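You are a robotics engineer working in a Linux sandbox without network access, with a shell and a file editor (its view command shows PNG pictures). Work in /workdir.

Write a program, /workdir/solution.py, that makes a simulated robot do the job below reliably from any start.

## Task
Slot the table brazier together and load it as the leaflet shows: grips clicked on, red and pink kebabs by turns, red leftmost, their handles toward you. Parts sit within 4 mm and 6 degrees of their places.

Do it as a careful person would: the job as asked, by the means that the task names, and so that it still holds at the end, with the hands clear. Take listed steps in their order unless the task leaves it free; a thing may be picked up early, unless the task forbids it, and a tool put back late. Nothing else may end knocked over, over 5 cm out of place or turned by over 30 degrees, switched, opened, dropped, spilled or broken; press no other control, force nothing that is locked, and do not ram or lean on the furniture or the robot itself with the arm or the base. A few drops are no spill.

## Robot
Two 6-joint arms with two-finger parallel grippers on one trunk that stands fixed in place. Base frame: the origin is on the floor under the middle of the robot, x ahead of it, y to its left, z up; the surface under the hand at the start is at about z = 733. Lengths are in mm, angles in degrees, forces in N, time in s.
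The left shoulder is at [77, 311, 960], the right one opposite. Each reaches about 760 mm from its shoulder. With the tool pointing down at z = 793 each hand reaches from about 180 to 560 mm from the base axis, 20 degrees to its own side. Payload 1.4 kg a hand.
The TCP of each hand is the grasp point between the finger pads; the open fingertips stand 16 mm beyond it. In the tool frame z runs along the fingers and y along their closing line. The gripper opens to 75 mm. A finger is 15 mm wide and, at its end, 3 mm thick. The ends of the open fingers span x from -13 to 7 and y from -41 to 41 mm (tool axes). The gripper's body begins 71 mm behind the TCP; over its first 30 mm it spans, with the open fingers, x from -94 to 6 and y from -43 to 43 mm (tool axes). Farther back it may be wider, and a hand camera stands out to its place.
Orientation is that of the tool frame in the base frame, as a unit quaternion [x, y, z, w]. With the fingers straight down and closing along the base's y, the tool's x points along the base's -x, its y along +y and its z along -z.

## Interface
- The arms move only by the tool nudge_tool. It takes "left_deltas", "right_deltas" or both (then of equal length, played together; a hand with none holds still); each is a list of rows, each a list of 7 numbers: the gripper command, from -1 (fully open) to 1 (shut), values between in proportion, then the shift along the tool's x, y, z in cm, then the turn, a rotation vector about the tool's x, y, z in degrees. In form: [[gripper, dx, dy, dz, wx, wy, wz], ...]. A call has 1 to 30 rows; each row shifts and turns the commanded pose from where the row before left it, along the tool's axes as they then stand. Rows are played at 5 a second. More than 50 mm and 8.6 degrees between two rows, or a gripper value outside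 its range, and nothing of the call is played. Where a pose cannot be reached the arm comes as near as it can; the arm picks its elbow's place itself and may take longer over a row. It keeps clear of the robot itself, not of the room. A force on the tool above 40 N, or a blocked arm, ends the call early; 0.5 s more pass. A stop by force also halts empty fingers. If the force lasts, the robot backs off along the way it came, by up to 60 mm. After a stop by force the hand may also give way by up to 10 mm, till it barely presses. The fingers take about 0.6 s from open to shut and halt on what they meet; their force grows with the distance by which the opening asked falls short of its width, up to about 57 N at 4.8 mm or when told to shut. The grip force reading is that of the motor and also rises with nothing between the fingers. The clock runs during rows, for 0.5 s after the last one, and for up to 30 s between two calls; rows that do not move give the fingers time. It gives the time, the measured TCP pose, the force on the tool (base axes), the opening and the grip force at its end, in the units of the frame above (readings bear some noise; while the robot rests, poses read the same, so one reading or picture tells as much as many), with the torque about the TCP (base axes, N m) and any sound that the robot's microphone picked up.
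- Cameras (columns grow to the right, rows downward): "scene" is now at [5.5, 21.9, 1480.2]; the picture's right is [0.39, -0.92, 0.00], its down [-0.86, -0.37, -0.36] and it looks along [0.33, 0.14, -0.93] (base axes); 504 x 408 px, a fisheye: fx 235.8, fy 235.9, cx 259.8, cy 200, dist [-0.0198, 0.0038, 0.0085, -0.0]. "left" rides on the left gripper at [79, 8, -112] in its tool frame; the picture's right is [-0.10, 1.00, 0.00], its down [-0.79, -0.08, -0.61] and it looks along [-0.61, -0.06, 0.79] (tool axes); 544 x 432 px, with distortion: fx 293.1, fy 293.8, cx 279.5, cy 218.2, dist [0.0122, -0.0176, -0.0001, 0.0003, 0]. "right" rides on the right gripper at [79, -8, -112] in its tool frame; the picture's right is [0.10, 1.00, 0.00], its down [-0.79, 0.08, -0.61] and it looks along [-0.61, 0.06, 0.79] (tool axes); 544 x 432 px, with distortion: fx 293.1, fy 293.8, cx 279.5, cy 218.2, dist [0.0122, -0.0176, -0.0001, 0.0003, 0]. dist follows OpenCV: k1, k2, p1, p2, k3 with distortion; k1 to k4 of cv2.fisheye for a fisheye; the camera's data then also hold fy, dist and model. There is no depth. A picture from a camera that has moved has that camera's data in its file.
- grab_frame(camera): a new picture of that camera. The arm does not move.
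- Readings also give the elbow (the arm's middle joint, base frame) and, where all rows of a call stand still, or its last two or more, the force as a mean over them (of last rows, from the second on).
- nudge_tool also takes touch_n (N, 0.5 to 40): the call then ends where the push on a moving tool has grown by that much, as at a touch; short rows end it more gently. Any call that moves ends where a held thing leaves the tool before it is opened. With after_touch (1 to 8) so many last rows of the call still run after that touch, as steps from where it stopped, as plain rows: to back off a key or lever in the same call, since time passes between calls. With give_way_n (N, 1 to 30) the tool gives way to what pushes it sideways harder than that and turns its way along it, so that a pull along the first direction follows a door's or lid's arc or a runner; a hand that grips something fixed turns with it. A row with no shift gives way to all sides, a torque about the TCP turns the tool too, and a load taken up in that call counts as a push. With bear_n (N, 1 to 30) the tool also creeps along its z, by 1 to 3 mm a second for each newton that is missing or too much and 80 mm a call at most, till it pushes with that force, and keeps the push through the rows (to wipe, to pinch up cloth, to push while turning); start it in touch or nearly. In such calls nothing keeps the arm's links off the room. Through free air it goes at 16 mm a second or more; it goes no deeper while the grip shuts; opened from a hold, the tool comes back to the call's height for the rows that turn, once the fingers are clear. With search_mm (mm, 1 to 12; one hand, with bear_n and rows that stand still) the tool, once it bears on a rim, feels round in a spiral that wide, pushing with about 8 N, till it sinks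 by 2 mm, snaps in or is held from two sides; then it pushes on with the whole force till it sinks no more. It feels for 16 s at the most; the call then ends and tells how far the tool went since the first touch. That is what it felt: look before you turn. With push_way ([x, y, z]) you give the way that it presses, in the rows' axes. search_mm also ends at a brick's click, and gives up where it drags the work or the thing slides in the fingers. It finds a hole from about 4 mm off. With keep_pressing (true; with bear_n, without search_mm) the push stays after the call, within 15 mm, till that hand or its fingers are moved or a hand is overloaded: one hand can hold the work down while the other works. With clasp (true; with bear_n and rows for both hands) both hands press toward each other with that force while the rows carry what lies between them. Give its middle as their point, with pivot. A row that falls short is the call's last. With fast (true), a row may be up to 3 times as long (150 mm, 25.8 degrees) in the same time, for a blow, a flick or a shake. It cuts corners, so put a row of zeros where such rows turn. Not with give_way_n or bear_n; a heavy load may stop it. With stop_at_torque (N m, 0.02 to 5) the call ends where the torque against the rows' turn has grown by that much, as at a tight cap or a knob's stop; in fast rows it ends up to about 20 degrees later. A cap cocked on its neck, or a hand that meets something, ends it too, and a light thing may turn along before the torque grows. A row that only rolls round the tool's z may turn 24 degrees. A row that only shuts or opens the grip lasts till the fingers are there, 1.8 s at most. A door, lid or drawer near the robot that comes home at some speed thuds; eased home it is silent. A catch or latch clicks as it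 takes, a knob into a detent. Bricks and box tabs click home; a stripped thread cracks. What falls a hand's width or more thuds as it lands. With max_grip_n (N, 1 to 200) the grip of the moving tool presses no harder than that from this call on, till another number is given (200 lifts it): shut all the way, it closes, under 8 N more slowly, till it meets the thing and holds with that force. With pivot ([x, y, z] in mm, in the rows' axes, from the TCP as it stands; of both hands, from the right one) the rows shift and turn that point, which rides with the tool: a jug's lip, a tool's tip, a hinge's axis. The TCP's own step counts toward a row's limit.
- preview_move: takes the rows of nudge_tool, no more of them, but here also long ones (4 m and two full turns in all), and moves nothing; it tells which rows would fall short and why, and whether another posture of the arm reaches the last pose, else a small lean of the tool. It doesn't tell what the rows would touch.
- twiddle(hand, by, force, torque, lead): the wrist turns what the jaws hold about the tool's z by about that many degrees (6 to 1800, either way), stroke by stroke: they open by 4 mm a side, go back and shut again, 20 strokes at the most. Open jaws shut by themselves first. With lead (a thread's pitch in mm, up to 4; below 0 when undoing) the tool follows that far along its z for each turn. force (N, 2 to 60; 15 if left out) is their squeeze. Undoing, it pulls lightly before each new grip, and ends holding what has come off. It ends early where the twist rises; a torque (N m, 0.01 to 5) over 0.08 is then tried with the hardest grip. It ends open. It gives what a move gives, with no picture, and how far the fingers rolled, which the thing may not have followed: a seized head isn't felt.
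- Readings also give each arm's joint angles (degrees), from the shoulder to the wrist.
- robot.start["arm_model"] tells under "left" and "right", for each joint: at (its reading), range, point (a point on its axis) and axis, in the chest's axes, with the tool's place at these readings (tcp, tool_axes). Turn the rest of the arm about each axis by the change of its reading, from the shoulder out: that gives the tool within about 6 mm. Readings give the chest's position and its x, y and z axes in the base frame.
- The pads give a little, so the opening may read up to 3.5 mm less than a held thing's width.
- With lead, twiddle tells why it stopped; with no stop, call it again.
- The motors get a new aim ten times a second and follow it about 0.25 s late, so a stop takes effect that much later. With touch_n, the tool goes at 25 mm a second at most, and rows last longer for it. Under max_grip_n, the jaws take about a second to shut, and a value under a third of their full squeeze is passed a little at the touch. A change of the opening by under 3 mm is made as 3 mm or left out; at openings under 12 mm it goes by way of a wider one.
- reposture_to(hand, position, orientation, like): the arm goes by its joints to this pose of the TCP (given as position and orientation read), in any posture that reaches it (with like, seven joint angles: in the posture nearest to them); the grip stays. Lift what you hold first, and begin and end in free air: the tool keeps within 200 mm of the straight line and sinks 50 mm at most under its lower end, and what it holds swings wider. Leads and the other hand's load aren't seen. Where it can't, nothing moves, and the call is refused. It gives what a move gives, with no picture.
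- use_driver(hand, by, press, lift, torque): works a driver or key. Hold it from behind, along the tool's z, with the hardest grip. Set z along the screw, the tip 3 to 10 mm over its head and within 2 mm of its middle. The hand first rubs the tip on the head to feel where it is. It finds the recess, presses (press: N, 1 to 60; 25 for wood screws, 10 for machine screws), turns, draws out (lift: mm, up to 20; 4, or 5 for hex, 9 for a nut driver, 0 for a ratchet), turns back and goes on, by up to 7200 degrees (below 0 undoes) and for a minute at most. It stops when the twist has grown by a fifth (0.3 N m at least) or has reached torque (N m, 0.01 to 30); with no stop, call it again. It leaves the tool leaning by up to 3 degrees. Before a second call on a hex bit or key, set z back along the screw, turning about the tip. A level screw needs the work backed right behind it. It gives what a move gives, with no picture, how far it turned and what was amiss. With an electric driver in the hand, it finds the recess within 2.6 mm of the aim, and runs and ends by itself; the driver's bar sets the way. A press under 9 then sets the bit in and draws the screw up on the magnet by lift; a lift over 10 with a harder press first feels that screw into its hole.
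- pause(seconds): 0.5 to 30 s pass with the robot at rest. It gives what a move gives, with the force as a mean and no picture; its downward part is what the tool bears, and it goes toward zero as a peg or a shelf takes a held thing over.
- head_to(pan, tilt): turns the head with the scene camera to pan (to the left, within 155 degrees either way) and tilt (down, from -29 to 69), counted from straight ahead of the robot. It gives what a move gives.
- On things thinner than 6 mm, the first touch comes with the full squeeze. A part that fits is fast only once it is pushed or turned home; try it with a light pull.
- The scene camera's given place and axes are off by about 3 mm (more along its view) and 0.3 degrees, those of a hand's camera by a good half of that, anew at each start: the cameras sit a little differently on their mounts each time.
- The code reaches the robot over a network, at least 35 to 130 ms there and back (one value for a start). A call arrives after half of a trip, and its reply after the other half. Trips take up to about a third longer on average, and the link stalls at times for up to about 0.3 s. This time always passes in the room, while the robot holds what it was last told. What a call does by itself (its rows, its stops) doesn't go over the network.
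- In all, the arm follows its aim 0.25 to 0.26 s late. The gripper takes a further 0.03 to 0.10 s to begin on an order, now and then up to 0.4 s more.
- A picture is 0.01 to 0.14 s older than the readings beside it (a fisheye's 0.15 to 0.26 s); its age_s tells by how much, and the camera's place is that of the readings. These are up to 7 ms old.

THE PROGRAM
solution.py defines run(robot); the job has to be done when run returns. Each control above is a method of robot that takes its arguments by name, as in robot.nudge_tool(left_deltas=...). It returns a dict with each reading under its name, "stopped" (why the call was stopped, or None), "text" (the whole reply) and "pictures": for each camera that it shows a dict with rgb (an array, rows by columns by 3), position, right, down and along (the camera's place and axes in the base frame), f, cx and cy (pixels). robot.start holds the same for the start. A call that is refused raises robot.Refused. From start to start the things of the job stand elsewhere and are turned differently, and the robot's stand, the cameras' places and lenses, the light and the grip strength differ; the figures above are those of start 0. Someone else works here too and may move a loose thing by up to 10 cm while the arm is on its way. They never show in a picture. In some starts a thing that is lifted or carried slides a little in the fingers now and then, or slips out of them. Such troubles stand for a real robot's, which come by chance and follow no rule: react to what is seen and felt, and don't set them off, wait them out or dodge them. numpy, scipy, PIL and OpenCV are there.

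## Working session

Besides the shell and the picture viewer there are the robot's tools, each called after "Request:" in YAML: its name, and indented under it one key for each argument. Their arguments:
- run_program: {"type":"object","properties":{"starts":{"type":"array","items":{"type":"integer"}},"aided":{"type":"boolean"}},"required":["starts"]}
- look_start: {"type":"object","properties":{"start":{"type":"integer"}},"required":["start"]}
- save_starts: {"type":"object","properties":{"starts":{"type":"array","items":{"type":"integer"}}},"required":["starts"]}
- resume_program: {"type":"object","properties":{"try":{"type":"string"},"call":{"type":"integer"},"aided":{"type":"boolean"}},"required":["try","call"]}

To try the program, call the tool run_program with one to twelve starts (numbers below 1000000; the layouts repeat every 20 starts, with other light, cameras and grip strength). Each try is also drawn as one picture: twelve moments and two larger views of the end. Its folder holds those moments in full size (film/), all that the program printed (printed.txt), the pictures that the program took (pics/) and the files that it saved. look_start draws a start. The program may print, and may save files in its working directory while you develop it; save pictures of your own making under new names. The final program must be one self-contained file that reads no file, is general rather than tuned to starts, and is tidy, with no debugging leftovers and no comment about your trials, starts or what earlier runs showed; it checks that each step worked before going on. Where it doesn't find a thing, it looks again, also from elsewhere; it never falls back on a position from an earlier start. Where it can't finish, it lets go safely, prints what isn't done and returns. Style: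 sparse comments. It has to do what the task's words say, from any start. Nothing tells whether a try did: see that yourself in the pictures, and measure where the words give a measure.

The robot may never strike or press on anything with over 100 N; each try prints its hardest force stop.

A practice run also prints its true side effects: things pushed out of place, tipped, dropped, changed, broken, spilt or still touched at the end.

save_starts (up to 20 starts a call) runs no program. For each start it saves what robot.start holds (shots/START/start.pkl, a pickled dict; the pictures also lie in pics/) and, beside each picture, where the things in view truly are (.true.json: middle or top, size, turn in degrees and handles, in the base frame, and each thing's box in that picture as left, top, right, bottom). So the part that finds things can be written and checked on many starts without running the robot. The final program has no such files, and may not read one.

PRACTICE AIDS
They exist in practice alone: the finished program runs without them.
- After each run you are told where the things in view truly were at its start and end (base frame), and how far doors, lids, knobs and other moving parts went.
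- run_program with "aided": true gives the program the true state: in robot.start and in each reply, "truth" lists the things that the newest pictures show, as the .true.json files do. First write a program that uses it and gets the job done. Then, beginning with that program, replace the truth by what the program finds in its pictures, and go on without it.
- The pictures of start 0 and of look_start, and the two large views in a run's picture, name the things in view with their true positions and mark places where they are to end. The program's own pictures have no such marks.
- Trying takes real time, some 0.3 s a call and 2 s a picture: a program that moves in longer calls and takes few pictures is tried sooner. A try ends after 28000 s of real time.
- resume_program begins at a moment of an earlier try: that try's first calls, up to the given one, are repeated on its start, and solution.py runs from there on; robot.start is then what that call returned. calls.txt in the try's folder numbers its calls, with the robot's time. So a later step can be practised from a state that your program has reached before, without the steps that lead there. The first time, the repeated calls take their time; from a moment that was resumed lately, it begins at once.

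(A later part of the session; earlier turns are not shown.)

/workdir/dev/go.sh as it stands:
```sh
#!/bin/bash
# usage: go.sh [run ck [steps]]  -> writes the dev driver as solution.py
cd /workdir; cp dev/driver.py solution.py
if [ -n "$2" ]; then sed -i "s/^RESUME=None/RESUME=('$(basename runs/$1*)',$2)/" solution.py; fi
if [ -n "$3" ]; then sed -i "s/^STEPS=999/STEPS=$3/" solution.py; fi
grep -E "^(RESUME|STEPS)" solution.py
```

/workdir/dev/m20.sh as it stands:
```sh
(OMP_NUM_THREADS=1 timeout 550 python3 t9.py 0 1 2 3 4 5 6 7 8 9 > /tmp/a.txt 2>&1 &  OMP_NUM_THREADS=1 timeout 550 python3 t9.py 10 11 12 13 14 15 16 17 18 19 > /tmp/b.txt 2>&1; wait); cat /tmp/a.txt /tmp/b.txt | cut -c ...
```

```bash
cd /workdir/dev; bash m20.sh
```

```text
0 [484.1  69.8] 2 L_L0 LR1 L0 L1 L0 L0 L1 RL0 RL1 R0 R1 R2 R0 R1 R2  calls 316 pics 89 14s
1 [467.2 -65.8] 0 R_R_R_R_L0 LR1 L0 L1 L0 R0 R1 R0 LR1 R0 R1 R2 R0 R1 R2  calls 352 pics 95 28s
2 [454.  22.] -1 L0 LR1 L0 L1 L0 L0 R1 RL0 R1 R0 R1 R2 R0 R1 R2  calls 282 pics 83 13s
3 [497.6  75.2] 5 L_L0 LR1 L0 L1 L0 L0 L1 RL0 R_LR1 R0 R1 R2 R0 R1 R2  calls 342 pics 93 15s
4 [480.8  82.4] 4 R_L0 LR1 L0 L1 L0 L0 L1 R_RL0 R_LR1 L0 R1 R2 R0 R1 R2  calls 355 pics 97 20s
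5 [475.2  13.2] -1 R_L0 LR1 L0 L1 L0 L0 R1 RL0 RL1 R0 R1 R2 R0 R1 R2  calls 328 pics 89 16s
6 [488.  82.] -1 L0 LR1 L0 L1 L0 L0 L1 RL0 RL1 L0 R1 R2 R0 R1 R2  calls 298 pics 87 14s
7 [469.2 121.4] 12 L_L_L0 L1 L0 L1 L0 L0 L_L1 L_RL0 R_LR1 L0 R1 R2 R0 R1 R2  calls 352 pics 99 32s
8 [487.5  15.9] 2 R_L0 LR1 L0 L1 L0 L0 R1 RL0 LR1 R0 R1 R2 R0 R1 R2  calls 308 pics 89 17s
9 [483.6  47.4] 2 R_L_R_L0 LR1 L0 L1 L0 L0 R1 RL0 RL_R1 R0 R1 R2 R0 R1 R2  calls 368 pics 99 26s
10 [463.5  87.9] 2 L_L0 L1 L0 L1 L0 L0 L1 RL0 LR1 L0 R1 R2 R0 R1 R2  calls 284 pics 85 15s
11 [496.8  77.4] 5 L_L_L0 LR1 L0 L1 L0 L0 L1 L0 LR1 R0 R1 R2 R0 R1 R2  calls 320 pics 89 21s
12 [425.9  25.1] 12 L_L_L0 LR1 L0 L1 L0 L0 R1 RL0 R_LR1 R0 R1 R2 R0 R1 R2  calls 337 pics 95 19s
13 [483.8  76.2] 4 L_L0 LR1 L0 L1 L0 L0 L1 L0 R_LR1 R0 R1 R2 R0 R1 R2  calls 311 pics 89 16s
14 [500.3  85.8] 7 L_L0 L1 L0 L1 L0 L0 L1 L0 RL1 L0 R1 R2 R0 R1 R2  calls 306 pics 81 12s
15 [492.4  60. ] 13 L_L_L_L0 LR1 L0 L1 L0 L0 L1 RL0 R1 R0 R1 R2 R0 R1 R2  calls 356 pics 89 16s
16 [491.4  64.7] 11 R_L_LRL0 LR1 L0 L1 L0 L0 L1 L0 R1 R0 R1 R2 R0 R1 R2  calls 339 pics 93 21s
17 [491.  90.] 4 LRL0 LR1 L0 L1 L0 L0 L1 R_RL0 R_LR1 L0 R1 R2 R0 R1 R2  calls 363 pics 103 20s
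18 [465.5  10.4] -1 L_R_L_L_R_L0 LR1 L0 L1 L0 L0 R1 RL0 R1 R0 R1 R2 R0 R1 R2  calls 359 pics 99 35s
19 [487.2  42.7] 2 R_L_L0 LR1 L0 L1 L0 L0 R1 RL0 R1 R0 R1 R2 R0 R1 R2  calls 323 pics 89 22s
```

```bash
cd /workdir; cat dev/driver.py; cat src/i_handling.py
```

```text
import sys; sys.path[:0]=['/workdir/src','/workdir/dev']
import traceback
from j_job import *
from hook import *
notes(); watch(Watcher)
RESUME=None
STEPS=999
class Dev(Job):
    steps=0
    def step(s):
        checkpoint(s,' '.join(map(short,list(s.placed)[-1:]))+f" clock {s.reply['clock']:.0f} "+(errs(s.belief,s.robot.truth) if s.robot.truth else ''))
        Dev.steps+=1
        if Dev.steps>STEPS: raise KeyboardInterrupt
        return Job.step(s)
def run(robot):
    R=Dev(Recorder(robot))
    if RESUME: restore(R,*RESUME)
    try: R.work()
    except KeyboardInterrupt: pass
    except Exception: log(traceback.format_exc())
    checkpoint(R,'end')
from h_grasps import *  # DEV


# ---------------------------------------------------------------- handling

def shows(found):
    return found.ok and found.seen > 5


class Handler(Finder):
    """Picks things up, passes them from hand to hand and puts them down."""

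    def __init__(self, robot):
        super().__init__(robot)
        self.grasp, self.origin, self.placed, self.missed = {}, {}, {}, []

    def slack(self, name):
        hand = self.belief.things[name].parent
        if hand not in HANDS:
            return super().slack(name)
        rock = 0.3 if self.grasp[hand].style == "flat" and "plate" in name else 1.5
        return [4, 0.5, 4, rock, 8, rock], self.belief.pose(hand)

    def confirm(self, name, *cameras):
        """Makes sure by the first camera that shows it well that the thing is where it is believed to be."""
        if not any(shows(self.observe(camera, [name])[name]) for camera in cameras):
            raise Lost(name)

    def close_on(self, hand, name, g):
        B = self.belief
        width = self.jaws(hand, 0, g.force)
        note("closed", width, to_vector(B.relative(name, hand, g.pose)[0]))  # DEV
        if not max(g.width - 6, 1) < width < g.width + (13 if g.style == "skew" else 4):
            self.jaws(hand, g.opening, g.force)
            return False
        B.attach(name, hand)
        self.grasp[hand] = g
        if g.style == "skew":
            B.put(name, "end_plate", inv(g.held), [0.01] * 6, hand)
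            B.loosen(name, [3, 0.5, 2.5, 3, 4, 1], B.pose(hand))
        else:
            B.loosen(name, [0.7, 4, 0.7, 4, 1, 4], B.pose(hand))
            B.constrain(name, hand, np.eye(4), [99, 0.3, 99, 3 if g.style == "edge" else 0.4, 99, 0.6], g.pose)
        return True

    def let_go(self, hand, name, parent=None):
        self.belief.attach(name, parent)
        self.relax(hand)
        self.jaws(hand, self.grasp[hand].opening, self.grasp[hand].force)

    def seize(self, hand, name, g):
        """Looks at the thing from above, goes down and shuts the fingers on it."""
        B = self.belief

        def over(height, depth=-g.run):
            return shift(z=height) @ B.pose(name) @ g.pose @ shift(z=depth)

        high = max(headroom(B, name, B.pose(name), over(0)), 20)
        self.park(OTHER[hand])
        self.jaws(hand, g.opening)
        for _ in range(3):
            self.go(hand, over(high))
            self.confirm(name, hand)
            if gap(B.pose(hand), over(high))[0] < 8:
                break
        self.settle(hand, over(high), 2)
        self.glide(hand, over(0), 70)
        if gap(B.pose(hand), over(0))[0] < 7:
            self.settle(hand, over(0), 1.5)
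            self.glide(hand, over(0, g.push), 40, contact=True)
        note("at grasp", self.lag(hand))  # DEV
        if gap(B.pose(hand), over(0, 0))[0] > 6 + g.push or not self.close_on(hand, name, g):
            self.missed.append((name, g.pose))
            self.glide(hand, over(max((B.pose(hand) - over(0))[2, 3], 0)))
            self.glide(hand, over(high))
            raise Setback(f"missed {name}")

    def pick(self, hand, name, g):
        B = self.belief
        self.seize(hand, name, g)
        T, self.origin[name] = B.pose(hand), B.pose(name)
        if self.glide(hand, shift(z=max(headroom(B, name, B.pose(name), T), g.lift)) @ T, 50):
            raise Setback(f"{name} did not come along")
        self.confirm(name, hand, "scene")
        note("in hand", B.opening[hand], to_vector(B.relative(name, hand, g.held)[0]))  # DEV

    def meeting(self, giver, name, choices, costs):
        """A pose in the air at which the other hand can take the thing, and its grasp there; or None."""
        B, taker = self.belief, OTHER[giver]
        local = B.relative(name, giver)[0]
        costs = taking_costs(giver, self.grasp[giver], local, choices, costs)
        usable = [k for k in np.argsort(costs)[:24] if np.isfinite(costs[k])]
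        joints = self.rng.uniform((-70, 0, 0, -20, -70, -110), (10, 0, 0, 100, 70, 110), (1500, 6))
        tools = forward(giver, joints * (SIDE[giver], 1, 1, 1, 1, 1))
        tools[:, :3, 3] = self.rng.uniform((320, -90, 920), (470, 130, 1030), (len(tools), 3))
        spare = B.solve(giver, tools @ shift(z=-40))[1]
        spare = np.minimum(spare, B.solve(giver, tools)[1])
        tools, spare = tools[spare > 8], spare[spare > 8]
        taking = tools[:, None] @ local @ choices.pose[usable]
        spare = np.minimum(spare[:, None], np.minimum(B.solve(taker, taking)[1], B.solve(taker, taking @ shift(z=-55))[1]))
        cost = np.where(spare > 8, 40 / spare, np.inf) + costs[usable]
        cost += 1.5 * (tools[:, None, 2, 2] + taking[..., 2, 2])
        before = dict(B.joints)
        try:
            for i, k in zip(*np.unravel_index(np.argsort(cost, None)[:80], cost.shape)):
                g = choices[usable[k]]
                B.joints[giver] = B.solve(giver, tools[i])[0]
                both = np.array([taking[i, k], taking[i, k] @ shift(z=-55)])
                if (np.isfinite(cost[i, k]) and clearance(B, giver, tools[i], ignore=[taker]) > 25
                        and clearance(B, taker, both, g.opening, [name, giver]).min() > 25
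                        and clearance(B, taker, both, g.opening, [name]).min() > 6):
                    return tools[i], g
        finally:
            B.joints.update(before)
        return None

    def hand_over(self, giver, name, T, g):
        B, taker = self.belief, OTHER[giver]

        def before(distance):
            return B.pose(name) @ g.pose @ shift(z=-distance)

        self.park(taker)
        self.go(giver, T)
        self.confirm(name, giver, "scene")
        self.jaws(taker, g.opening)
        self.go(taker, before(55))
        self.confirm(name, taker, giver)
        self.glide(taker, before(42), 60, within=2)
        self.observe(taker, [name])
        self.settle(taker, before(42), 2)
        self.glide(taker, before(0), 50, contact=True)
        note("taking", self.lag(taker))  # DEV
        if not self.close_on(taker, name, g):
            self.glide(taker, B.pose(taker) @ shift(z=-55))
            raise Setback(f"missed {name}")
        self.follow(taker, [B.joints[taker]], contact=True)
        self.relax(giver)
        self.jaws(giver, self.grasp[giver].opening)
        self.glide(giver, B.pose(giver) @ shift(z=-40))
        self.park(giver)
        self.confirm(name, taker, "scene")

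    def press(self, hand):
        """Pushes straight down, harder and harder, till a snap has been heard."""
        for force in (6, 12, 18, 24, 29, 33):
            if "snap" in self.heard or self.bear(hand, force):
                break
        if self.belief.pressing[hand]:
            self.bear(hand, 0.0)
        return "snap" in self.heard

    def bear(self, hand, force):
        self.belief.pressing[hand] = force
        note("press", force, to_vector(self.belief.pose(hand)), self.lag(hand), self.reply[hand + "_wrist_force"])  # DEV
        return self.follow(hand, [self.aim[hand]], contact=True)

    def lower(self, hand, name, T):
        """Sets the held thing down at T, outside the brazier."""
        B = self.belief

        def over(height):
            return shift(z=height) @ T @ inv(B.relative(name, hand)[0])

        self.park(OTHER[hand])
        self.go(hand, over(50))
        self.observe(hand, [name])
        self.glide(hand, over(10), 60, within=2)
        self.glide(hand, over(-1), 40, contact=True)
        if (B.pose(name) - T)[2, 3] > 4:
            raise Setback(f"{name} does not reach the table")
        self.let_go(hand, name)
        enter(B, name, B.things[name].kind, settled(B.shape(name), T), 3)
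        self.glide(hand, shift(z=60) @ B.pose(hand))
        self.confirm(name, hand, "scene")

    def misfit(self, name, place):
        return to_vector(inv(place.pose) @ self.belief.relative(name, place.on)[0])

    def compare(self, name, other, cameras):
        """Measures where the held thing is against another, in pictures from several sides."""
        views, fits = [], []
        for camera in cameras:
            fits.append(self.observe(camera, [name, other])[name])
            for view in views * fits[-1].moved:
                fit(self.belief, view, [name])
            views.append(self.view)
        if not any(map(shows, fits)):
            raise Lost(name)

    def put(self, hand, name, place):
        """Lowers the held thing into its place and lets go."""
        B, helper, stage = self.belief, OTHER[hand], place.stage
        focus, cameras = [name, place.on], [hand]

        def over(height, aside=(0, 0)):
            return shift(z=height) @ B.pose(place.on) @ place.pose @ shift(*aside) @ inv(B.relative(name, hand)[0])

        def dips(aside):
            self.glide(hand, over(stage.entry + 4, aside), 40, within=0.6)
            self.glide(hand, over(stage.entry - stage.dip, aside), 25, contact=True)
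            note("dip", aside, self.misfit(name, place), self.lag(hand))  # DEV
            return self.misfit(name, place)[2] < stage.entry - 0.6 * stage.dip

        self.park(helper)
        self.go(hand, over(stage.rise))
        if place.on != "base":
            B.loosen(place.on, [0.2, 0.2, 0.2, 0.7, 0.1, 0.1])
        support = self.observe(hand, focus)[place.on]
        if support.seen > 8 and not support.ok:
            self.confirm("base", "scene")
        self.settle(hand, over(stage.rise), 3)
        B.loosen(name, [1, 0.2, 1, 0.2, 1, 0.2], B.pose(hand))
        mouth = carry(B.pose(place.on) @ place.pose, [(0, 0, stage.entry)])
        if self.aim_camera(helper, mouth, focus, B.relative(name, place.on)[1], (190, 320), 45):
            cameras.append(helper)
        for _ in range(3):
            self.glide(hand, over(stage.entry + 8), 60, within=2)
            note("blind", self.misfit(name, place))  # DEV
            self.compare(name, place.on, cameras)
            note("mouth", self.misfit(name, place), B.spread(name, place.on))  # DEV
            self.heard = ""
            if not stage.dip:
                self.settle(hand, over(stage.entry + 8))
            elif not any(map(dips, stage.hops)):
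                continue
            if place.on != "base":
                # The support rocks in its sockets; the part takes it along to where it stands upright.
                B.put(place.on, KINDS[place.on], self.placed[place.on].pose, [0.5] * 6, "base")
            if stage.play[1] > 2:
                self.glide(hand, over(stage.steps[0] + 9), 50, within=1)
            for height in stage.steps:
                self.glide(hand, over(height), 40, contact=True)
                short = self.misfit(name, place)[2]
                if short > height + 7:
                    break
            note("down", self.misfit(name, place), self.lag(hand))  # DEV
            if "snap" in self.heard or short < stage.safe and (not stage.snap or self.press(hand)):
                break
        else:
            self.glide(hand, over(stage.rise))
            raise Setback(f"{name} does not go in")
        self.let_go(hand, name, "base")
        self.placed[name] = place
        B.loosen(name, [1, 1, 2 + max(short, 0), 2, 2, 1])
        B.constrain(name, place.on, place.pose, stage.play)
        rise = max(headroom(B, name, B.pose(name), B.pose(hand)) + 10, stage.rise / 2)
        self.glide(hand, shift(z=rise) @ B.pose(hand), 70)
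        self.confirm(name, *cameras[::-1], "scene")
        note("placed", self.misfit(name, place))  # DEV
```

```bash
cd /workdir; cat src/h_grasps.py; cat dev/ends.py | head -40
```

```text
from g_looking import *  # DEV


# ---------------------------------------------------------------- grasps

X_AXIS, Y_AXIS = np.eye(3)[:2]
GRASP = np.dtype([("pose", float, (4, 4)), ("held", float, (4, 4)), ("style", "U5")] + [
    (field, float) for field in ("cost", "give", "run", "push", "lift", "width", "opening", "force")])
TIP_GAP = 1.5


def span(limit, step):
    return np.arange(-limit, limit + 1, step)


def grasp(pose, held, style, cost, width, opening, give=0.0, run=12.0, push=0.0, lift=40.0, force=200):
    """The tool comes along its z for `run`, to `pose` on the thing and `push` beyond; once lifted, it is at `held`."""
    return tuple(map(locals().get, GRASP.names))


def pinches(points, closing, leans, bite, width, opening, cost=0.0, style="flat", at=np.eye(4), **more):
    """Tool poses on a thing. The fingertips reach `bite` past a point, or up to `give` less where the table is in
    the way, and lean from the thing's upright about the closing line."""
    rows = []
    for (k, point), y, lean in itertools.product(enumerate(points), (closing, -closing), leans):
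        T = at @ frame(np.cross(UP, y), y, -UP, point) @ turn("y", lean) @ shift(z=bite - 16)
        rows.append(grasp(T, T, style, cost + 0.5 * (k > 0), width, opening, **more))
    return rows


def ledge_pinches():
    """Pinches on the ledge of a fallen end plate. Taken askew, the plate turns square to the pads as it lifts."""
    rows = []
    for face, sign, skew, lean in itertools.product((1, -1), (1, -1), span(35, 5), span(45, 15)):
        y, z = sign * UP, -face * Y_AXIS
        square = frame(np.cross(y, z), y, z, (0, face * 9.5, LEDGE - 2))
        T = square @ turn("x", skew) @ turn("y", lean)
        width = 4 * np.cos(skew * DEG) + 12.5 * abs(np.sin(skew * DEG))
        opening = 2 * round(max(width + 9, 19) / 2)
        tips = np.array(list(itertools.product((-5.5, 6.5), (-opening / 2 - 3, opening / 2 + 3), (16,))))
        depth = ((face * carry(T, tips)[:, 1]).min() - 2) / -(face * T[1, 2])
        push = (opening - width) / 2 * abs(np.tan(skew * DEG)) + 2
        held = square @ turn("y", lean) @ shift(z=-10 - abs(skew) / 10)
        cost = 2 + (skew / 18) ** 2 + (lean / 40) ** 2
        rows.append(grasp(T @ shift(z=depth), held, "skew", cost, 4, opening, push=push, lift=75))
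    return rows


RIMS = [shift(x, 0, z) @ turn("y", angle) for x, z, angle in (
    (0, 0, 180), (60, 0, 180), (-60, 0, 180), (90, 15, 90), (-90, 15, -90), (0, TAB_TOP, 0),
    (46, 95, 0), (-46, 95, 0), (79, 95, 0), (-79, 95, 0))]


def rim_pinches():
    """Pinches on the raised rims of a fallen end plate, askew like those on its ledge."""
    rows = []
    for rim, skew in itertools.product(RIMS, (22, 29, 36, -22, -29, -36)):
        for square, *_ in pinches([(0, 0, 0)], Y_AXIS, span(40, 20), 14, 3, 20, at=rim):
            T = square @ shift(z=9) @ turn("x", skew) @ shift(z=-9)
            cost = 2.5 + (skew / 20) ** 2 + abs(rim[0, 3]) / 60
            rows.append(grasp(T, square, "skew", cost, 3, 20, run=28, lift=110))
    return rows


GRASPS = dict(
    base=pinches([(x, y, 14) for x in (0, 60, -60) for y in (101, -101)], Y_AXIS, span(20, 10), 3, 3, 22)
    + pinches([(x, 0, 14) for x in (148.5, -148.5)], X_AXIS, span(20, 10), 3, 3, 22),
    end_plate=pinches([(0, 0, 96), (35, 0, 80), (-35, 0, 80)], Y_AXIS, span(50, 10), 8, 3, 24)
    + pinches([(0, 0, 110)], X_AXIS, span(40, 10), 8, 30, 46, 1.5, "edge")
    + [row for rim in RIMS[:3] for row in pinches([(0, 0, 0)], Y_AXIS, span(40, 20), 24, 3, 24, 1, at=rim)]
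    + ledge_pinches() + rim_pinches(),
    side_plate=pinches([(0, 0, 55), (38, 0, 55), (-38, 0, 55)], Y_AXIS, span(54, 9), 10, 3, 22),
    grate=pinches([(0, 0, 19)], X_AXIS, span(32, 8), 11, 5.5, 28),
    briquette=[row for opening, cost in ((60, 0), (48, 0.8)) for row in pinches(
        [(0, 0, 0), (22, 0, 0), (-22, 0, 0)], Y_AXIS, span(60, 10), 11, 36, opening, cost, "edge", give=7, force=20)]
    + [row for roll, width in ((0, 36), (30, 31), (-30, 31)) for row in pinches(
        [(x, 0, 0) for x in (0, 15, -15, 30, -30)], Y_AXIS, span(40, 20), 1, width, width + 10, 3, "edge",
        turn("x", roll), force=20)],
    grip=pinches([(0, 0, 16)], Y_AXIS, span(40, 10), 11, 13, 30, give=4)
    + [row for at in turn("x", [90, -90]) for row in
       pinches([(0, 0, 0)], X_AXIS, span(30, 10), 6, 60, 75, 0, "ends", shift(z=10) @ at, give=5)
       + pinches([(0, 0, 0)], Y_AXIS, span(15, 15), 6, 26, 42, 0, "width", shift(z=13) @ at, give=5)],
    red_kebab=pinches([(-112, 0, 0), (-125, 0, 0)], Y_AXIS, span(48, 8), 11, 15, 32, give=4, force=22),
    # Mince dents under any grip that could hold the skewer level by its handle.
    pink_kebab=[row for roll, bite, cost in ((0, 11, 0), (0, 6, 1.2), (10, 6, 2), (-10, 6, 2)) for row in pinches(
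        [(-20, 0, 0), (-41, 0, 0)], Y_AXIS, span(48, 8), bite, 23, 32, cost, "edge", turn("x", roll), give=bite - 5,
        force=4)])


@functools.lru_cache
def sound_grasps(kind):
    def sound(g):
        hand, own = hand_shape("left", g.opening), carry(inv(g.pose @ shift(z=g.push)), SHAPES[kind].skin)
        body = inside(hand, own[own[:, 2] < -67]).min(initial=9)
        return body > 1 and inside(SHAPES[kind], carry(g.pose, hand.skin)).min() > 0.2

    choices = np.array(GRASPS[kind], GRASP).view(np.recarray)
    return choices[list(map(sound, choices))]


def grasps(kind):
    """The grasps in which the open hand keeps clear of the thing itself."""
    return sound_grasps(kind).copy()


def lowest(hand, tools, openings):
    """Height over the table of the open hand's lowest corner."""
    out = np.zeros(len(tools))
    for size in set(openings):
        out[openings == size] = carry(tools[openings == size], hand_shape(hand, size).corners)[..., 2].min(-1)
    return out - TABLE


def grasps_at(hand, kind, T):
    """The grasps on a thing at T that its support leaves room for."""
    choices = grasps(kind)
    tools = T @ choices.pose
    height = carry(T, SHAPES[kind].corners)[:, 2].min() - TABLE
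    support = height * (height > 2) * (choices.give > 0)
    back = np.maximum(support + TIP_GAP - lowest(hand, tools, choices.opening), 0) / np.maximum(-tools[:, 2, 2], 1e-3)
    choices.cost[(choices.style == "skew") & (T[2, 2] > 0.9)] = np.inf
    choices.cost += np.where((back <= choices.give) & (tools[:, 2, 2] < -0.3), 0.2 * back, np.inf)
    retreat = shift(z=-np.minimum(back, choices.give))
    choices.pose, choices.held = choices.pose @ retreat, choices.held @ retreat
    return choices


def grounded(shape, T):
    return shift(z=TABLE - carry(T, shape.corners)[..., 2].min(-1)) @ T


def settled(shape, T):
    """The pose that a thing left nearly upright on the table rocks into."""
    return grounded(shape, shift(*T[:3, 3]) @ turn("z", heading(T)) if T[2, 2] > 0.9 else T)


def headroom(belief, name, T, tools):
    """The lift that brings the fingertips clear of the thing's top."""
    return carry(T, belief.shape(name).corners)[:, 2].max() - carry(tools, [(0, 0, 16)])[..., 0, 2] + 15


def tilt(tools):
    return np.arccos(np.clip(-tools[..., 2, 2], -1, 1)) / DEG


def awkwardness(belief, hand, tools, lifted, least=2.5):
    """Cost of working with the tool in these poses; infinite out of reach."""
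    spare = np.minimum(belief.solve(hand, tools)[1], belief.solve(hand, lifted)[1])
    clear = body_room(carry(tools, [(86, 0, -119)]))[..., 0] > 12
    return np.where(clear & (spare > least), (tilt(tools) / 40) ** 2 + 8 / np.maximum(spare, 1), np.inf)


def rate(belief, hand, name, T, choices, rise=0.0, least=2.5):
    """Cost of each grasp while the thing is at T; infinite where it cannot be done."""
    tools = T @ choices.pose
    lifted = shift(z=np.maximum(headroom(belief, name, T, tools), np.maximum(choices.lift, rise))) @ tools
    cost = awkwardness(belief, hand, tools @ shift(z=choices.push), lifted @ shift(z=choices.push), least)
    possible = np.isfinite(cost + choices.cost) & (lowest(hand, tools, choices.opening) > 0)
    cost[~possible] = np.inf
    ignore = [name, OTHER[hand]] + ["tray"] * ("kebab" in name)
    for size in set(choices.opening[possible]):
        k = np.flatnonzero((choices.opening == size) & possible)
        poses = np.array([tools[k], lifted[k], tools[k] @ shift(z=-choices.run[k])][:2 + (choices.run[k].max() > 12)])
        room = clearance(belief, hand, poses, size, ignore, {}, 12, 12).min(0)
        cost[k] += np.where(room > least - 0.5, 0.2 * (12 - room), np.inf)
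    return cost


def burden(belief, name, others):
    """Cost for other things that lie in the way of lifting this one."""
    lifted = carry(shift(z=np.arange(8, 60, 2.5)) @ belief.pose(name), belief.shape(name).skin)
    return min((distance_to(belief, set(others) - {name}, lifted, 5) < 0).sum() / 4, 20)


def taking_costs(giver, hold, local, choices, costs):
    """Adds to the costs of the other hand's grasps for nearness to a hand that holds the thing at `local`."""
    costs = np.array(costs)
    for size in set(choices.opening[np.isfinite(costs)]):
        k = np.flatnonzero((choices.opening == size) & np.isfinite(costs))
        tools = local @ choices.pose[k] @ shift(z=[[0], [-25], [-50]])
        points = carry(tools, hand_shape(OTHER[giver], size).skin)
        apart = np.min([inside(hand_shape(giver, w), points).min((0, 2)) for w in (hold.width, hold.opening)], 0)
        costs[k] += np.where(apart > 7.5, 30 / np.maximum(apart, 1), np.inf)
    return costs
# dataset of end-plate searches from run logs
from hook import *
from rec import load as loadlog
import glob,re
from e_search import *
def cases():
    out=[]
    for f in sorted(glob.glob('/workdir/runs/0[2-9]*/dev.log')):
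        run=os.path.dirname(f); ns=[]; k=0
        for l in open(f):
            m=re.match(r'  \[(\d+)\] [LR]',l)
            if m: ns.append(int(m[1]))
            if 'end plates' in l: out.append((run,tuple(ns[-4:]),l.count('end_plate'))); k+=1
    return out
def view_of(run,n):
    c,p,b0,B,txt=pickle.load(open(f'{run}/obs/{n}.pk','rb')); return B,View(c,p)
def load(case):
    run,ns,k=case; shots=[]
    for n in ns:
        B,v=view_of(run,n); shots.append(Snapshot(B,v))
    tr=None
    for n,name,kw,r in loadlog(run):
        if n<=ns[-1] and r.get('truth') and sum('end' in t['name'] for t in r['truth'])==2: tr=r['truth']
    return B,shots,tr
if __name__=='__main__':
    for i,c in enumerate(cases()): print(i,c[0][-11:],c[1:])
```

```bash
cd /workdir; cp -r src bak/src_ctx13a; bash dev/go.sh
```

```text
RESUME=None
STEPS=999
```

Request:
run_program:
  starts: [76,57,30,35,21,47]
  aided: true

```text
start 76: the program ran to its end; ended at 895 s after 532 calls; force stops 0; side effects: none; picture: runs/044_start76/film.png
truly, at the start (base frame, mm): brazier base middle [531.0, 50.0, 747.0], turned -94.0 degrees; brazier end plate middle [663.0, 389.0, 749.0], turned 91.0 degrees; notched side plate middle [440.0, 380.0, 776.0], turned -90.0 degrees; brazier end plate middle [620.0, 495.0, 759.0], turned -89.0 degrees; notched side plate middle [495.0, 380.0, 776.0], turned -90.0 degrees; coal grate middle [322.0, 345.0, 749.0], turned -86.0 degrees; charcoal briquette middle [305.0, 74.0, 749.0], turned 28.0 degrees; charcoal briquette middle [359.0, -66.0, 749.0], turned -111.0 degrees; lamb cube kebab middle [493.0, -205.0, 751.0], turned -78.0 degrees; minced kebab middle [512.0, -297.0, 751.0], turned -78.0 degrees; lamb cube kebab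 middle [503.0, -251.0, 751.0], turned -78.0 degrees; minced kebab middle [540.0, -435.0, 751.0], turned -78.0 degrees; lamb cube kebab middle [531.0, -389.0, 751.0], turned -78.0 degrees; minced kebab middle [521.0, -343.0, 751.0], turned -78.0 degrees; wooden carrying grip middle [280.0, -121.0, 746.0], turned -99.0 degrees; wooden carrying grip middle [291.0, -287.0, 746.0], turned -64.0 degrees
truly, at the end (base frame, mm): brazier base middle [497.0, 63.0, 747.0], turned -80.0 degrees; brazier end plate middle [518.0, -57.0, 803.0], turned 10.0 degrees; notched side plate middle [433.0, 52.0, 808.0], turned 100.0 degrees; brazier end plate middle [477.0, 183.0, 803.0], turned 10.0 degrees; notched side plate middle [561.0, 74.0, 808.0], turned 100.0 degrees; coal grate middle [496.0, 64.0, 791.0], turned -80.0 degrees; charcoal briquette middle [486.0, 129.0, 795.0], turned -80.0 degrees; charcoal briquette middle [509.0, -1.0, 795.0], turned -80.0 degrees; lamb cube kebab middle [472.0, 0.0, 839.0], turned -80.0 degrees; minced kebab middle [465.0, 37.0, 839.0], turned -80.0 degrees; lamb cube kebab middle [460.0, 75.0, 839.0], turned -80.0 degrees; minced kebab middle [455.0, 114.0, 839.0], turned -80.0 degrees; lamb cube kebab middle [445.0, 151.0, 839.0], turned -80.0 degrees; minced kebab middle [479.0, -37.0, 839.0], turned -80.0 degrees; wooden carrying grip middle [477.0, 183.0, 863.0], turned 10.0 degrees; wooden carrying grip middle [518.0, -57.0, 863.0], turned 10.0 degrees
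setback: lost sight of grip1
setback: pink_kebab2 did not come along
pink_kebab2 has slipped out of the fingers
the brazier is assembled and loaded

start 57: the program ran to its end; ended at 921 s after 523 calls; force stops 0; side effects: none; picture: runs/044_start57/film.png
truly, at the start (base frame, mm): brazier base middle [491.0, 90.0, 747.0], turned -86.0 degrees; brazier end plate middle [586.0, 415.0, 768.0], turned 89.0 degrees; notched side plate middle [390.0, 430.0, 776.0], turned -90.0 degrees; brazier end plate middle [666.0, 442.0, 744.0], turned -91.0 degrees; notched side plate middle [445.0, 430.0, 776.0], turned -90.0 degrees; coal grate middle [283.0, 458.0, 749.0], turned 71.0 degrees; charcoal briquette middle [303.0, 169.0, 749.0], turned 125.0 degrees; charcoal briquette middle [253.0, 55.0, 749.0], turned 5.0 degrees; lamb cube kebab middle [447.0, -130.0, 751.0], turned -90.0 degrees; minced kebab middle [447.0, -224.0, 751.0], turned -90.0 degrees; lamb cube kebab middle [447.0, -177.0, 751.0], turned -90.0 degrees; minced kebab middle [448.0, -365.0, 751.0], turned -90.0 degrees; lamb cube kebab middle [448.0, -318.0, 751.0], turned -90.0 degrees; minced kebab middle [448.0, -271.0, 751.0], turned -90.0 degrees; wooden carrying grip middle [240.0, -21.0, 739.0], turned 140.0 degrees; wooden carrying grip middle [241.0, -164.0, 739.0], turned 149.0 degrees
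truly, at the end (base frame, mm): brazier base middle [491.0, 90.0, 747.0], turned -86.0 degrees; brazier end plate middle [481.0, 211.0, 803.0], turned -176.0 degrees; notched side plate middle [425.0, 85.0, 808.0], turned 94.0 degrees; brazier end plate middle [499.0, -32.0, 803.0], turned -176.0 degrees; notched side plate middle [555.0, 95.0, 808.0], turned 94.0 degrees; coal grate middle [491.0, 92.0, 791.0], turned 95.0 degrees; charcoal briquette middle [487.0, 157.0, 795.0], turned 94.0 degrees; charcoal briquette middle [494.0, 23.0, 795.0], turned -86.0 degrees; lamb cube kebab middle [449.0, 183.0, 839.0], turned -86.0 degrees; minced kebab middle [452.0, 143.0, 839.0], turned -85.0 degrees; lamb cube kebab middle [454.0, 105.0, 839.0], turned -86.0 degrees; minced kebab middle [465.0, -8.0, 839.0], turned -85.0 degrees; lamb cube kebab middle [460.0, 30.0, 839.0], turned -85.0 degrees; minced kebab middle [457.0, 67.0, 839.0], turned -86.0 degrees; wooden carrying grip middle [499.0, -32.0, 863.0], turned -175.0 degrees; wooden carrying grip middle [481.0, 211.0, 863.0], turned 4.0 degrees
the brazier is assembled and loaded

start 30: the program ran to its end; ended at 749 s after 431 calls; force stops 0; side effects: none; picture: runs/044_start30/film.png
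truly, at the start (base frame, mm): brazier base middle [439.0, 113.0, 747.0], turned -93.0 degrees; brazier end plate middle [500.0, 430.0, 801.0], turned -90.0 degrees; notched side plate middle [390.0, 430.0, 776.0], turned -90.0 degrees; brazier end plate middle [652.0, 434.0, 795.0], turned 22.0 degrees; notched side plate middle [445.0, 430.0, 776.0], turned -90.0 degrees; coal grate middle [259.0, 447.0, 749.0], turned -89.0 degrees; charcoal briquette middle [264.0, 214.0, 749.0], turned -97.0 degrees; charcoal briquette middle [273.0, 75.0, 749.0], turned 124.0 degrees; lamb cube kebab middle [468.0, -134.0, 751.0], turned -96.0 degrees; minced kebab middle [459.0, -227.0, 751.0], turned -96.0 degrees; lamb cube kebab middle [463.0, -181.0, 751.0], turned -96.0 degrees; minced kebab middle [444.0, -368.0, 751.0], turned -96.0 degrees; lamb cube kebab middle [449.0, -321.0, 751.0], turned -96.0 degrees; minced kebab middle [454.0, -274.0, 751.0], turned -96.0 degrees; wooden carrying grip middle [269.0, -36.0, 739.0], turned -177.0 degrees; wooden carrying grip middle [249.0, -222.0, 739.0], turned 25.0 degrees
truly, at the end (base frame, mm): brazier base middle [472.0, 229.0, 747.0], turned -90.0 degrees; brazier end plate middle [472.0, 351.0, 803.0], turned -180.0 degrees; notched side plate middle [407.0, 229.0, 808.0], turned 90.0 degrees; brazier end plate middle [473.0, 108.0, 804.0], turned 0.0 degrees; notched side plate middle [538.0, 229.0, 808.0], turned 90.0 degrees; coal grate middle [472.0, 232.0, 791.0], turned -90.0 degrees; charcoal briquette middle [472.0, 165.0, 795.0], turned -91.0 degrees; charcoal briquette middle [474.0, 299.0, 795.0], turned 90.0 degrees; lamb cube kebab middle [484.0, -85.0, 747.0], turned -94.0 degrees; minced kebab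 middle [459.0, -224.0, 751.0], turned -96.0 degrees; lamb cube kebab middle [450.0, -174.0, 751.0], turned -97.0 degrees; minced kebab middle [443.0, -364.0, 751.0], turned -97.0 degrees; lamb cube kebab middle [448.0, -317.0, 751.0], turned -96.0 degrees; minced kebab middle [454.0, -271.0, 751.0], turned -96.0 degrees; wooden carrying grip middle [472.0, 351.0, 863.0], turned -180.0 degrees; wooden carrying grip middle [473.0, 108.0, 863.0], turned 0.0 degrees
setback: red_kebab2 did not come along
red_kebab2 has slipped out of the fingers
setback: the move was stopped
red_kebab2 has slipped out of the fingers
setback: missed red_kebab2
setback: missed red_kebab2
setback: missed red_kebab2
setback: missed red_kebab2
setback: missed red_kebab2
setback: missed red_kebab2
not done: red_kebab1, red_kebab2, red_kebab3, pink_kebab1, pink_kebab2, pink_kebab3

start 35: the program ran to its end; ended at 985 s after 576 calls; force stops 0; side effects: none; picture: runs/044_start35/film.png
truly, at the start (base frame, mm): brazier base middle [516.0, 77.0, 747.0], turned -172.0 degrees; brazier end plate middle [550.0, 380.0, 801.0], turned -90.0 degrees; notched side plate middle [440.0, 380.0, 776.0], turned -90.0 degrees; brazier end plate middle [681.0, 407.0, 744.0], turned -63.0 degrees; notched side plate middle [495.0, 380.0, 776.0], turned -90.0 degrees; coal grate middle [327.0, 332.0, 749.0], turned 90.0 degrees; charcoal briquette middle [292.0, 134.0, 749.0], turned 95.0 degrees; charcoal briquette middle [303.0, -223.0, 749.0], turned 88.0 degrees; lamb cube kebab middle [487.0, -159.0, 751.0], turned -74.0 degrees; minced kebab middle [513.0, -250.0, 751.0], turned -74.0 degrees; lamb cube kebab middle [500.0, -205.0, 751.0], turned -74.0 degrees; minced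 kebab middle [551.0, -386.0, 751.0], turned -74.0 degrees; lamb cube kebab middle [539.0, -340.0, 751.0], turned -74.0 degrees; minced kebab middle [526.0, -295.0, 751.0], turned -74.0 degrees; wooden carrying grip middle [285.0, -68.0, 739.0], turned -127.0 degrees; wooden carrying grip middle [264.0, -321.0, 746.0], turned -91.0 degrees
truly, at the end (base frame, mm): brazier base middle [506.0, 60.0, 747.0], turned -83.0 degrees; brazier end plate middle [492.0, 181.0, 803.0], turned -174.0 degrees; notched side plate middle [441.0, 53.0, 808.0], turned 97.0 degrees; brazier end plate middle [520.0, -61.0, 804.0], turned 6.0 degrees; notched side plate middle [571.0, 68.0, 808.0], turned 97.0 degrees; coal grate middle [505.0, 63.0, 791.0], turned 97.0 degrees; charcoal briquette middle [496.0, 130.0, 795.0], turned 97.0 degrees; charcoal briquette middle [515.0, -7.0, 795.0], turned 97.0 degrees; lamb cube kebab middle [470.0, 75.0, 839.0], turned -84.0 degrees; minced kebab middle [473.0, 37.0, 839.0], turned -84.0 degrees; lamb cube kebab middle [462.0, 151.0, 839.0], turned -84.0 degrees; minced kebab middle [480.0, -38.0, 839.0], turned -83.0 degrees; lamb cube kebab middle [477.0, -1.0, 839.0], turned -84.0 degrees; minced kebab middle [466.0, 114.0, 839.0], turned -84.0 degrees; wooden carrying grip middle [492.0, 181.0, 863.0], turned -174.0 degrees; wooden carrying grip middle [520.0, -60.0, 863.0], turned 7.0 degrees
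setback: lost sight of grip2
the brazier is assembled and loaded

start 21: the program ran to its end; ended at 985 s after 590 calls; force stops 0; side effects: none; picture: runs/044_start21/film.png
truly, at the start (base frame, mm): brazier base middle [561.0, -34.0, 747.0], turned 95.0 degrees; brazier end plate middle [550.0, 280.0, 801.0], turned -90.0 degrees; notched side plate middle [440.0, 280.0, 776.0], turned -90.0 degrees; brazier end plate middle [642.0, 371.0, 745.0], turned -62.0 degrees; notched side plate middle [495.0, 280.0, 776.0], turned -90.0 degrees; coal grate middle [350.0, 221.0, 749.0], turned -89.0 degrees; charcoal briquette middle [336.0, -72.0, 749.0], turned 138.0 degrees; charcoal briquette middle [283.0, -157.0, 749.0], turned -166.0 degrees; lamb cube kebab middle [503.0, -303.0, 751.0], turned -83.0 degrees; minced kebab middle [515.0, -397.0, 751.0], turned -83.0 degrees; lamb cube kebab middle [509.0, -350.0, 751.0], turned -83.0 degrees; minced kebab middle [532.0, -537.0, 751.0], turned -83.0 degrees; lamb cube kebab middle [526.0, -490.0, 751.0], turned -83.0 degrees; minced kebab middle [520.0, -443.0, 751.0], turned -83.0 degrees; wooden carrying grip middle [376.0, -173.0, 739.0], turned -2.0 degrees; wooden carrying grip middle [323.0, -462.0, 746.0], turned -102.0 degrees
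truly, at the end (base frame, mm): brazier base middle [465.0, -64.0, 747.0], turned 90.0 degrees; brazier end plate middle [465.0, 58.0, 803.0], turned 180.0 degrees; notched side plate middle [399.0, -64.0, 808.0], turned -90.0 degrees; brazier end plate middle [464.0, -186.0, 803.0], turned 0.0 degrees; notched side plate middle [529.0, -65.0, 808.0], turned -90.0 degrees; coal grate middle [463.0, -63.0, 791.0], turned -90.0 degrees; charcoal briquette middle [464.0, 3.0, 795.0], turned -90.0 degrees; charcoal briquette middle [464.0, -133.0, 795.0], turned -90.0 degrees; lamb cube kebab middle [429.0, 30.0, 839.0], turned -90.0 degrees; minced kebab middle [431.0, -7.0, 839.0], turned -90.0 degrees; lamb cube kebab middle [429.0, -45.0, 839.0], turned -90.0 degrees; minced kebab middle [431.0, -159.0, 839.0], turned -90.0 degrees; lamb cube kebab middle [430.0, -121.0, 839.0], turned -90.0 degrees; minced kebab middle [429.0, -83.0, 839.0], turned -90.0 degrees; wooden carrying grip middle [464.0, -186.0, 863.0], turned 180.0 degrees; wooden carrying grip middle [465.0, 58.0, 863.0], turned 0.0 degrees
the brazier is assembled and loaded

start 47: the program ran to its end; ended at 638 s after 311 calls; force stops 0; side effects: none; picture: runs/044_start47/film.png
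truly, at the start (base frame, mm): brazier base middle [487.0, 194.0, 747.0], turned -178.0 degrees; brazier end plate middle [500.0, 480.0, 801.0], turned -90.0 degrees; notched side plate middle [390.0, 480.0, 776.0], turned -90.0 degrees; brazier end plate middle [555.0, 480.0, 801.0], turned -90.0 degrees; notched side plate middle [445.0, 480.0, 776.0], turned -90.0 degrees; coal grate middle [267.0, 498.0, 749.0], turned -84.0 degrees; charcoal briquette middle [242.0, 286.0, 749.0], turned 60.0 degrees; charcoal briquette middle [286.0, 174.0, 749.0], turned -96.0 degrees; lamb cube kebab middle [429.0, -104.0, 751.0], turned -73.0 degrees; minced kebab middle [456.0, -194.0, 751.0], turned -73.0 degrees; lamb cube kebab middle [443.0, -149.0, 751.0], turned -73.0 degrees; minced kebab middle [496.0, -329.0, 751.0], turned -73.0 degrees; lamb cube kebab middle [483.0, -284.0, 751.0], turned -73.0 degrees; minced kebab middle [469.0, -239.0, 751.0], turned -73.0 degrees; wooden carrying grip middle [275.0, 77.0, 739.0], turned 93.0 degrees; wooden carrying grip middle [235.0, -214.0, 739.0], turned 100.0 degrees
truly, at the end (base frame, mm): brazier base middle [461.0, 128.0, 747.0], turned 102.0 degrees; brazier end plate middle [437.0, 247.0, 804.0], turned -168.0 degrees; notched side plate middle [390.0, 480.0, 776.0], turned -90.0 degrees; brazier end plate middle [486.0, 8.0, 804.0], turned -168.0 degrees; notched side plate middle [445.0, 480.0, 776.0], turned -90.0 degrees; coal grate middle [267.0, 498.0, 749.0], turned -84.0 degrees; charcoal briquette middle [242.0, 286.0, 749.0], turned 60.0 degrees; charcoal briquette middle [300.0, -19.0, 749.0], turned -140.0 degrees; lamb cube kebab middle [429.0, -104.0, 751.0], turned -73.0 degrees; minced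 kebab middle [456.0, -194.0, 751.0], turned -73.0 degrees; lamb cube kebab middle [443.0, -149.0, 751.0], turned -73.0 degrees; minced kebab middle [496.0, -329.0, 751.0], turned -73.0 degrees; lamb cube kebab middle [483.0, -284.0, 751.0], turned -73.0 degrees; minced kebab middle [469.0, -239.0, 751.0], turned -73.0 degrees; wooden carrying grip middle [275.0, 77.0, 739.0], turned 93.0 degrees; wooden carrying grip middle [235.0, -214.0, 739.0], turned 100.0 degrees
end_plate1 does not sit right
setback: end_plate1 did not come along
end_plate1 has slipped out of the fingers
setback: no end_plate found
setback: no end_plate found
setback: no end_plate found
setback: no end_plate found
setback: no end_plate found
setback: no end_plate found
setback: no end_plate found
not done: grate, side_plate1, side_plate2, red_kebab1, red_kebab2, red_kebab3, pink_kebab1, pink_kebab2, pink_kebab3, briquette1, briquette2, grip1, grip2, end_plate1
```

```bash
cd /workdir/dev; cat lg.py | head -30; grep -n -E "slide|slid|choose|setback|closed|in hand|at grasp|checkpoint|CK|^ck" ../runs/044_start30/dev.log | cut -c1-170 | (head -12; echo ...; tail -48)
```

```text
import sys,re,glob
"lg.py RUN [from_call [to_call]] [-p]: compact dev.log"
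a=[x for x in sys.argv[1:] if x[0]!='-']; P='-p' in sys.argv; S='-s' in sys.argv
lo=int(a[1]) if len(a)>1 else 0; hi=int(a[2]) if len(a)>2 else 1e9; n=0; tb=None
for l in open(glob.glob(f'/workdir/runs/{a[0]}*/dev.log')[0]):
    m=re.match(r'(?:CHECKPOINT |  \[)(\d+)',l)
    if m: n=int(m[1])
    if not lo<=n<=hi: continue
    l=l.rstrip()
    if 'Traceback' in l: tb=[]; continue
    if tb is not None:
        m=re.match(r'  File .*line (\d+), in (\S+)',l)
        if m: tb.append(m[2]+':'+m[1])
        elif l[:1] not in(' ',''): print('  !!',l,' '.join(tb[3:])); tb=None
        continue
    if not l: continue
    if l.startswith('CHECK'):
        w=l.split(); keep=[x for x in w[1:] if ':' not in x or float(x.split(':')[1].split('/')[0])>10 or float(x.split('/')[1])>4 or (x.count('/')==2 and 8<float(x.split('/')[2])<150)]
        print('CK',' '.join(keep))
    elif l.startswith('  ['):
        if P: print(l)
    elif l.split()[0]=='fills': pass
    elif not S or l.split()[0] in('choose','end','pocket','slide','relay','check'): print(' ',re.sub(r'\s+',' ',l.replace('np.float64','')).replace('[ ','[').strip()[:170])
1:CHECKPOINT 0  clock 0  t=0
20:CHECKPOINT 41  clock 88 B:5/0 G:5/0 S1:5/0 S2:5/0 r1:5/0 r2:5/0 r3:5/0 p1:6/0 p2:6/0 p3:6/0 Q1:5/0 Q2:5/0 g1:4/2/178 g2:5/1/1 E1:4/0/0 E2:5/0/0 t=101
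21:    slide [465.4  84.8] -87.93852001563229 [25. 32. 40. 26.] [2.]
23:    at grasp [-0.2  0.   0.1]
24:    closed 2.8 [-0.3 -0.2 -0.8 -0.1  0.   0. ]
25:    slid [-0.1 -0.1  0.3 -0.   0.   0.2] [-0.1 -0.  -0.2 -4.7 -0.8  1.3]
27:CHECKPOINT 59  clock 127 B:6/0 G:5/0 S1:5/0 S2:5/0 r1:6/0 r2:5/0 r3:5/0 p1:6/0 p2:6/0 p3:6/0 Q1:5/0 Q2:5/0 g1:4/2/178 g2:5/1/1 E1:4/0/0 E2:5/0/1 t=131
28:    choose ('left', 'end_plate1') flat [  1.4   0.  103.9 179.3   0.  -15.7] 0.9
30:    at grasp [-0.8  0.2 -0.5]
31:    closed 2.8 [-0.4 -0.4 -1.6 -0.  -0.1  0.1]
33:    in hand 2.8 [-0.1 -0.  -1.  -0.2  0.2  0.1]
34:CHECKPOINT 69  clock 144 B:6/0 G:5/0 S1:5/0 S2:5/0 r1:6/0 r2:5/0 r3:5/0 p1:6/0 p2:6/0 p3:6/0 Q1:5/0 Q2:5/0 g1:4/2/178 g2:5/1/1 E1:4/0/1 E2:4/0/0 t=145
...
ck 701 B:18/6 G:20/6 S1:25/6 S2:15/6 r1:9/0 r3:19/0 p1:8/0 p2:10/0 p3:8/0 Q1:27/7 Q2:16/6 g1:29/6/0 g2:13/6/0 E1:13/6/0 E2:29/6/0 r2:8/1 t=704
380:    choose ('left', 'red_kebab2') flat [-125.7    0.     5.     0.   172.     0. ] 3.9
382:    at grasp [ 0.7 -1.  -0.2]
383:    closed 20.0 [ 0.9  2.3 -2.  -0.3  0.4 -0.3]
395:    self.pick(*self.choose(self.at_hand(kind), places))
405:CHECKPOINT 421 g1 clock 726 B:19/6 G:20/6 S1:24/6 S2:14/6 r1:10/0 r3:20/0 p1:9/0 p2:11/0 p3:9/0 Q1:26/7 Q2:16/6 g1:29/6/0 g2:13/6/0 E1:13/6/0 E2:29/6/0 r2:8/1 t=726
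406:    choose ('left', 'red_kebab2') flat [-113.4    0.     5.     0.   164.     0. ] 3.8
408:    at grasp [-0.  -0.8 -0. ]
409:    closed 20.4 [ 1.   2.9 -0.1 -0.4 -0.  -0.2]
421:    self.pick(*self.choose(self.at_hand(kind), places))
430:CHECKPOINT 431 end t=745
```

```bash
cd /workdir/dev; python3 lg.py 044_start30 | grep -E "^CK|choose|!!|slide|slid " | cut -c1-200 | head -70
```

```text
CK 0 clock 0 t=0
CK 41 clock 88 t=101
  slide [465.4 84.8] -87.93852001563229 [25. 32. 40. 26.] [2.]
  slid [-0.1 -0.1 0.3 -0. 0. 0.2] [-0.1 -0. -0.2 -4.7 -0.8 1.3]
CK 59 clock 127 t=131
  choose ('left', 'end_plate1') flat [1.4 0. 103.9 179.3 0. -15.7] 0.9
CK 69 clock 144 t=145
CK 83 E1 clock 167 t=168
  choose ('left', 'end_plate2') flat [39. 0. 86.9 173.9 0. -46.6] 3.0
CK 92 E1 clock 183 t=180
CK 108 E2 clock 207 t=206
  choose ('left', 'side_plate1') flat [0.9 0. 60.9 179.4 0. -14.1] 0.7
CK 117 E2 clock 223 t=219
CK 134 S1 clock 252 t=256
  choose ('left', 'side_plate2') flat [38.9 0. 60.9 -0. -171. -0. ] 2.0
CK 143 S1 clock 268 t=269
CK 161 S2 clock 297 t=309
  choose ('left', 'grate') flat [0. -1.4 23.8 -118.7 118.7 16.7] 0.9
CK 170 S2 clock 314 t=322
CK 187 G clock 340 t=351
  choose ('left', 'briquette2') edge [0. 0. 5. 180. 0. 0.] 2.2
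CK 196 G clock 357 t=364
CK 206 Q2 clock 371 t=378
  choose ('left', 'briquette1') edge [-1.7 0. 4.7 0. 160. 0. ] 2.8
CK 214 Q2 clock 384 t=388
CK 228 Q1 clock 405 t=409
  choose ('right', 'grip2') ends [0. 12.5 2.8 46.7 46.7 -80.9] 10.8
CK 246 Q1 clock 438 r3:18/0 t=436
CK 261 Q1 clock 461 r3:18/0 t=460
CK 286 g2 clock 492 r3:18/0 t=501
  choose ('left', 'grip1') ends [0. 12.4 2.9 46.7 46.7 -80.9] 10.9
CK 295 g2 clock 508 r3:18/0 t=513
CK 310 g2 clock 531 r3:18/0 g1:5/0/9 t=540
CK 329 g1 clock 554 r3:18/0 t=573
  choose ('left', 'red_kebab2') flat [-127.3 0. 5.2 0. 156. 0. ] 2.0
  !! f_motion.Setback: red_kebab2 did not come along fetch:322 pick:83
CK 342 g1 clock 577 r3:18/0 t=593
  choose ('left', 'red_kebab2') flat [-127.2 0. 5. 0. 156. 0. ] 2.2
CK 350 g1 clock 591 r3:18/0 t=604
  !! f_motion.Setback: the move was stopped carry_on:292 put:206 go:265 travel:257
CK 356 g1 clock 601 r3:19/0 t=612
  choose ('left', 'red_kebab2') flat [-113.4 0. 5. 0. 164. 0. ] 2.5
  !! f_motion.Setback: missed red_kebab2 fetch:322 pick:80 seize:76
CK 369 g1 clock 627 G:12/1 r3:19/0 Q1:12/2 Q2:11/1 t=637
  choose ('left', 'red_kebab2') flat [-127.3 0. 5.1 0. 156. 0. ] 1.9
  !! f_motion.Setback: missed red_kebab2 fetch:322 pick:80 seize:76
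CK 383 g1 clock 652 B:20/6 G:23/6 S1:25/6 S2:15/6 r3:19/0 Q1:29/7 Q2:20/6 g1:29/6/0 g2:14/6/0 E1:14/6/0 E2:29/6/0 t=659
  choose ('left', 'red_kebab2') flat [-125.7 0. 5. 0. 172. 0. ] 3.5
  !! f_motion.Setback: missed red_kebab2 fetch:322 pick:80 seize:76
CK 395 g1 clock 676 B:20/6 G:23/6 S1:25/6 S2:15/6 r3:20/0 Q1:28/7 Q2:20/6 g1:29/6/0 g2:15/6/0 E1:15/6/0 E2:29/6/0 t=681
  choose ('left', 'red_kebab2') flat [-115.1 0. 5. 0. 148. 0. ] 3.0
  !! f_motion.Setback: missed red_kebab2 fetch:322 pick:80 seize:76
CK 408 g1 clock 701 B:18/6 G:20/6 S1:25/6 S2:15/6 r3:19/0 Q1:27/7 Q2:16/6 g1:29/6/0 g2:13/6/0 E1:13/6/0 E2:29/6/0 t=704
  choose ('left', 'red_kebab2') flat [-125.7 0. 5. 0. 172. 0. ] 3.9
  !! f_motion.Setback: missed red_kebab2 fetch:322 pick:80 seize:76
CK 421 g1 clock 726 B:19/6 G:20/6 S1:24/6 S2:14/6 r3:20/0 p2:11/0 Q1:26/7 Q2:16/6 g1:29/6/0 g2:13/6/0 E1:13/6/0 E2:29/6/0 t=726
  choose ('left', 'red_kebab2') flat [-113.4 0. 5. 0. 164. 0. ] 3.8
  !! f_motion.Setback: missed red_kebab2 fetch:322 pick:80 seize:76
CK 431 end t=745
```

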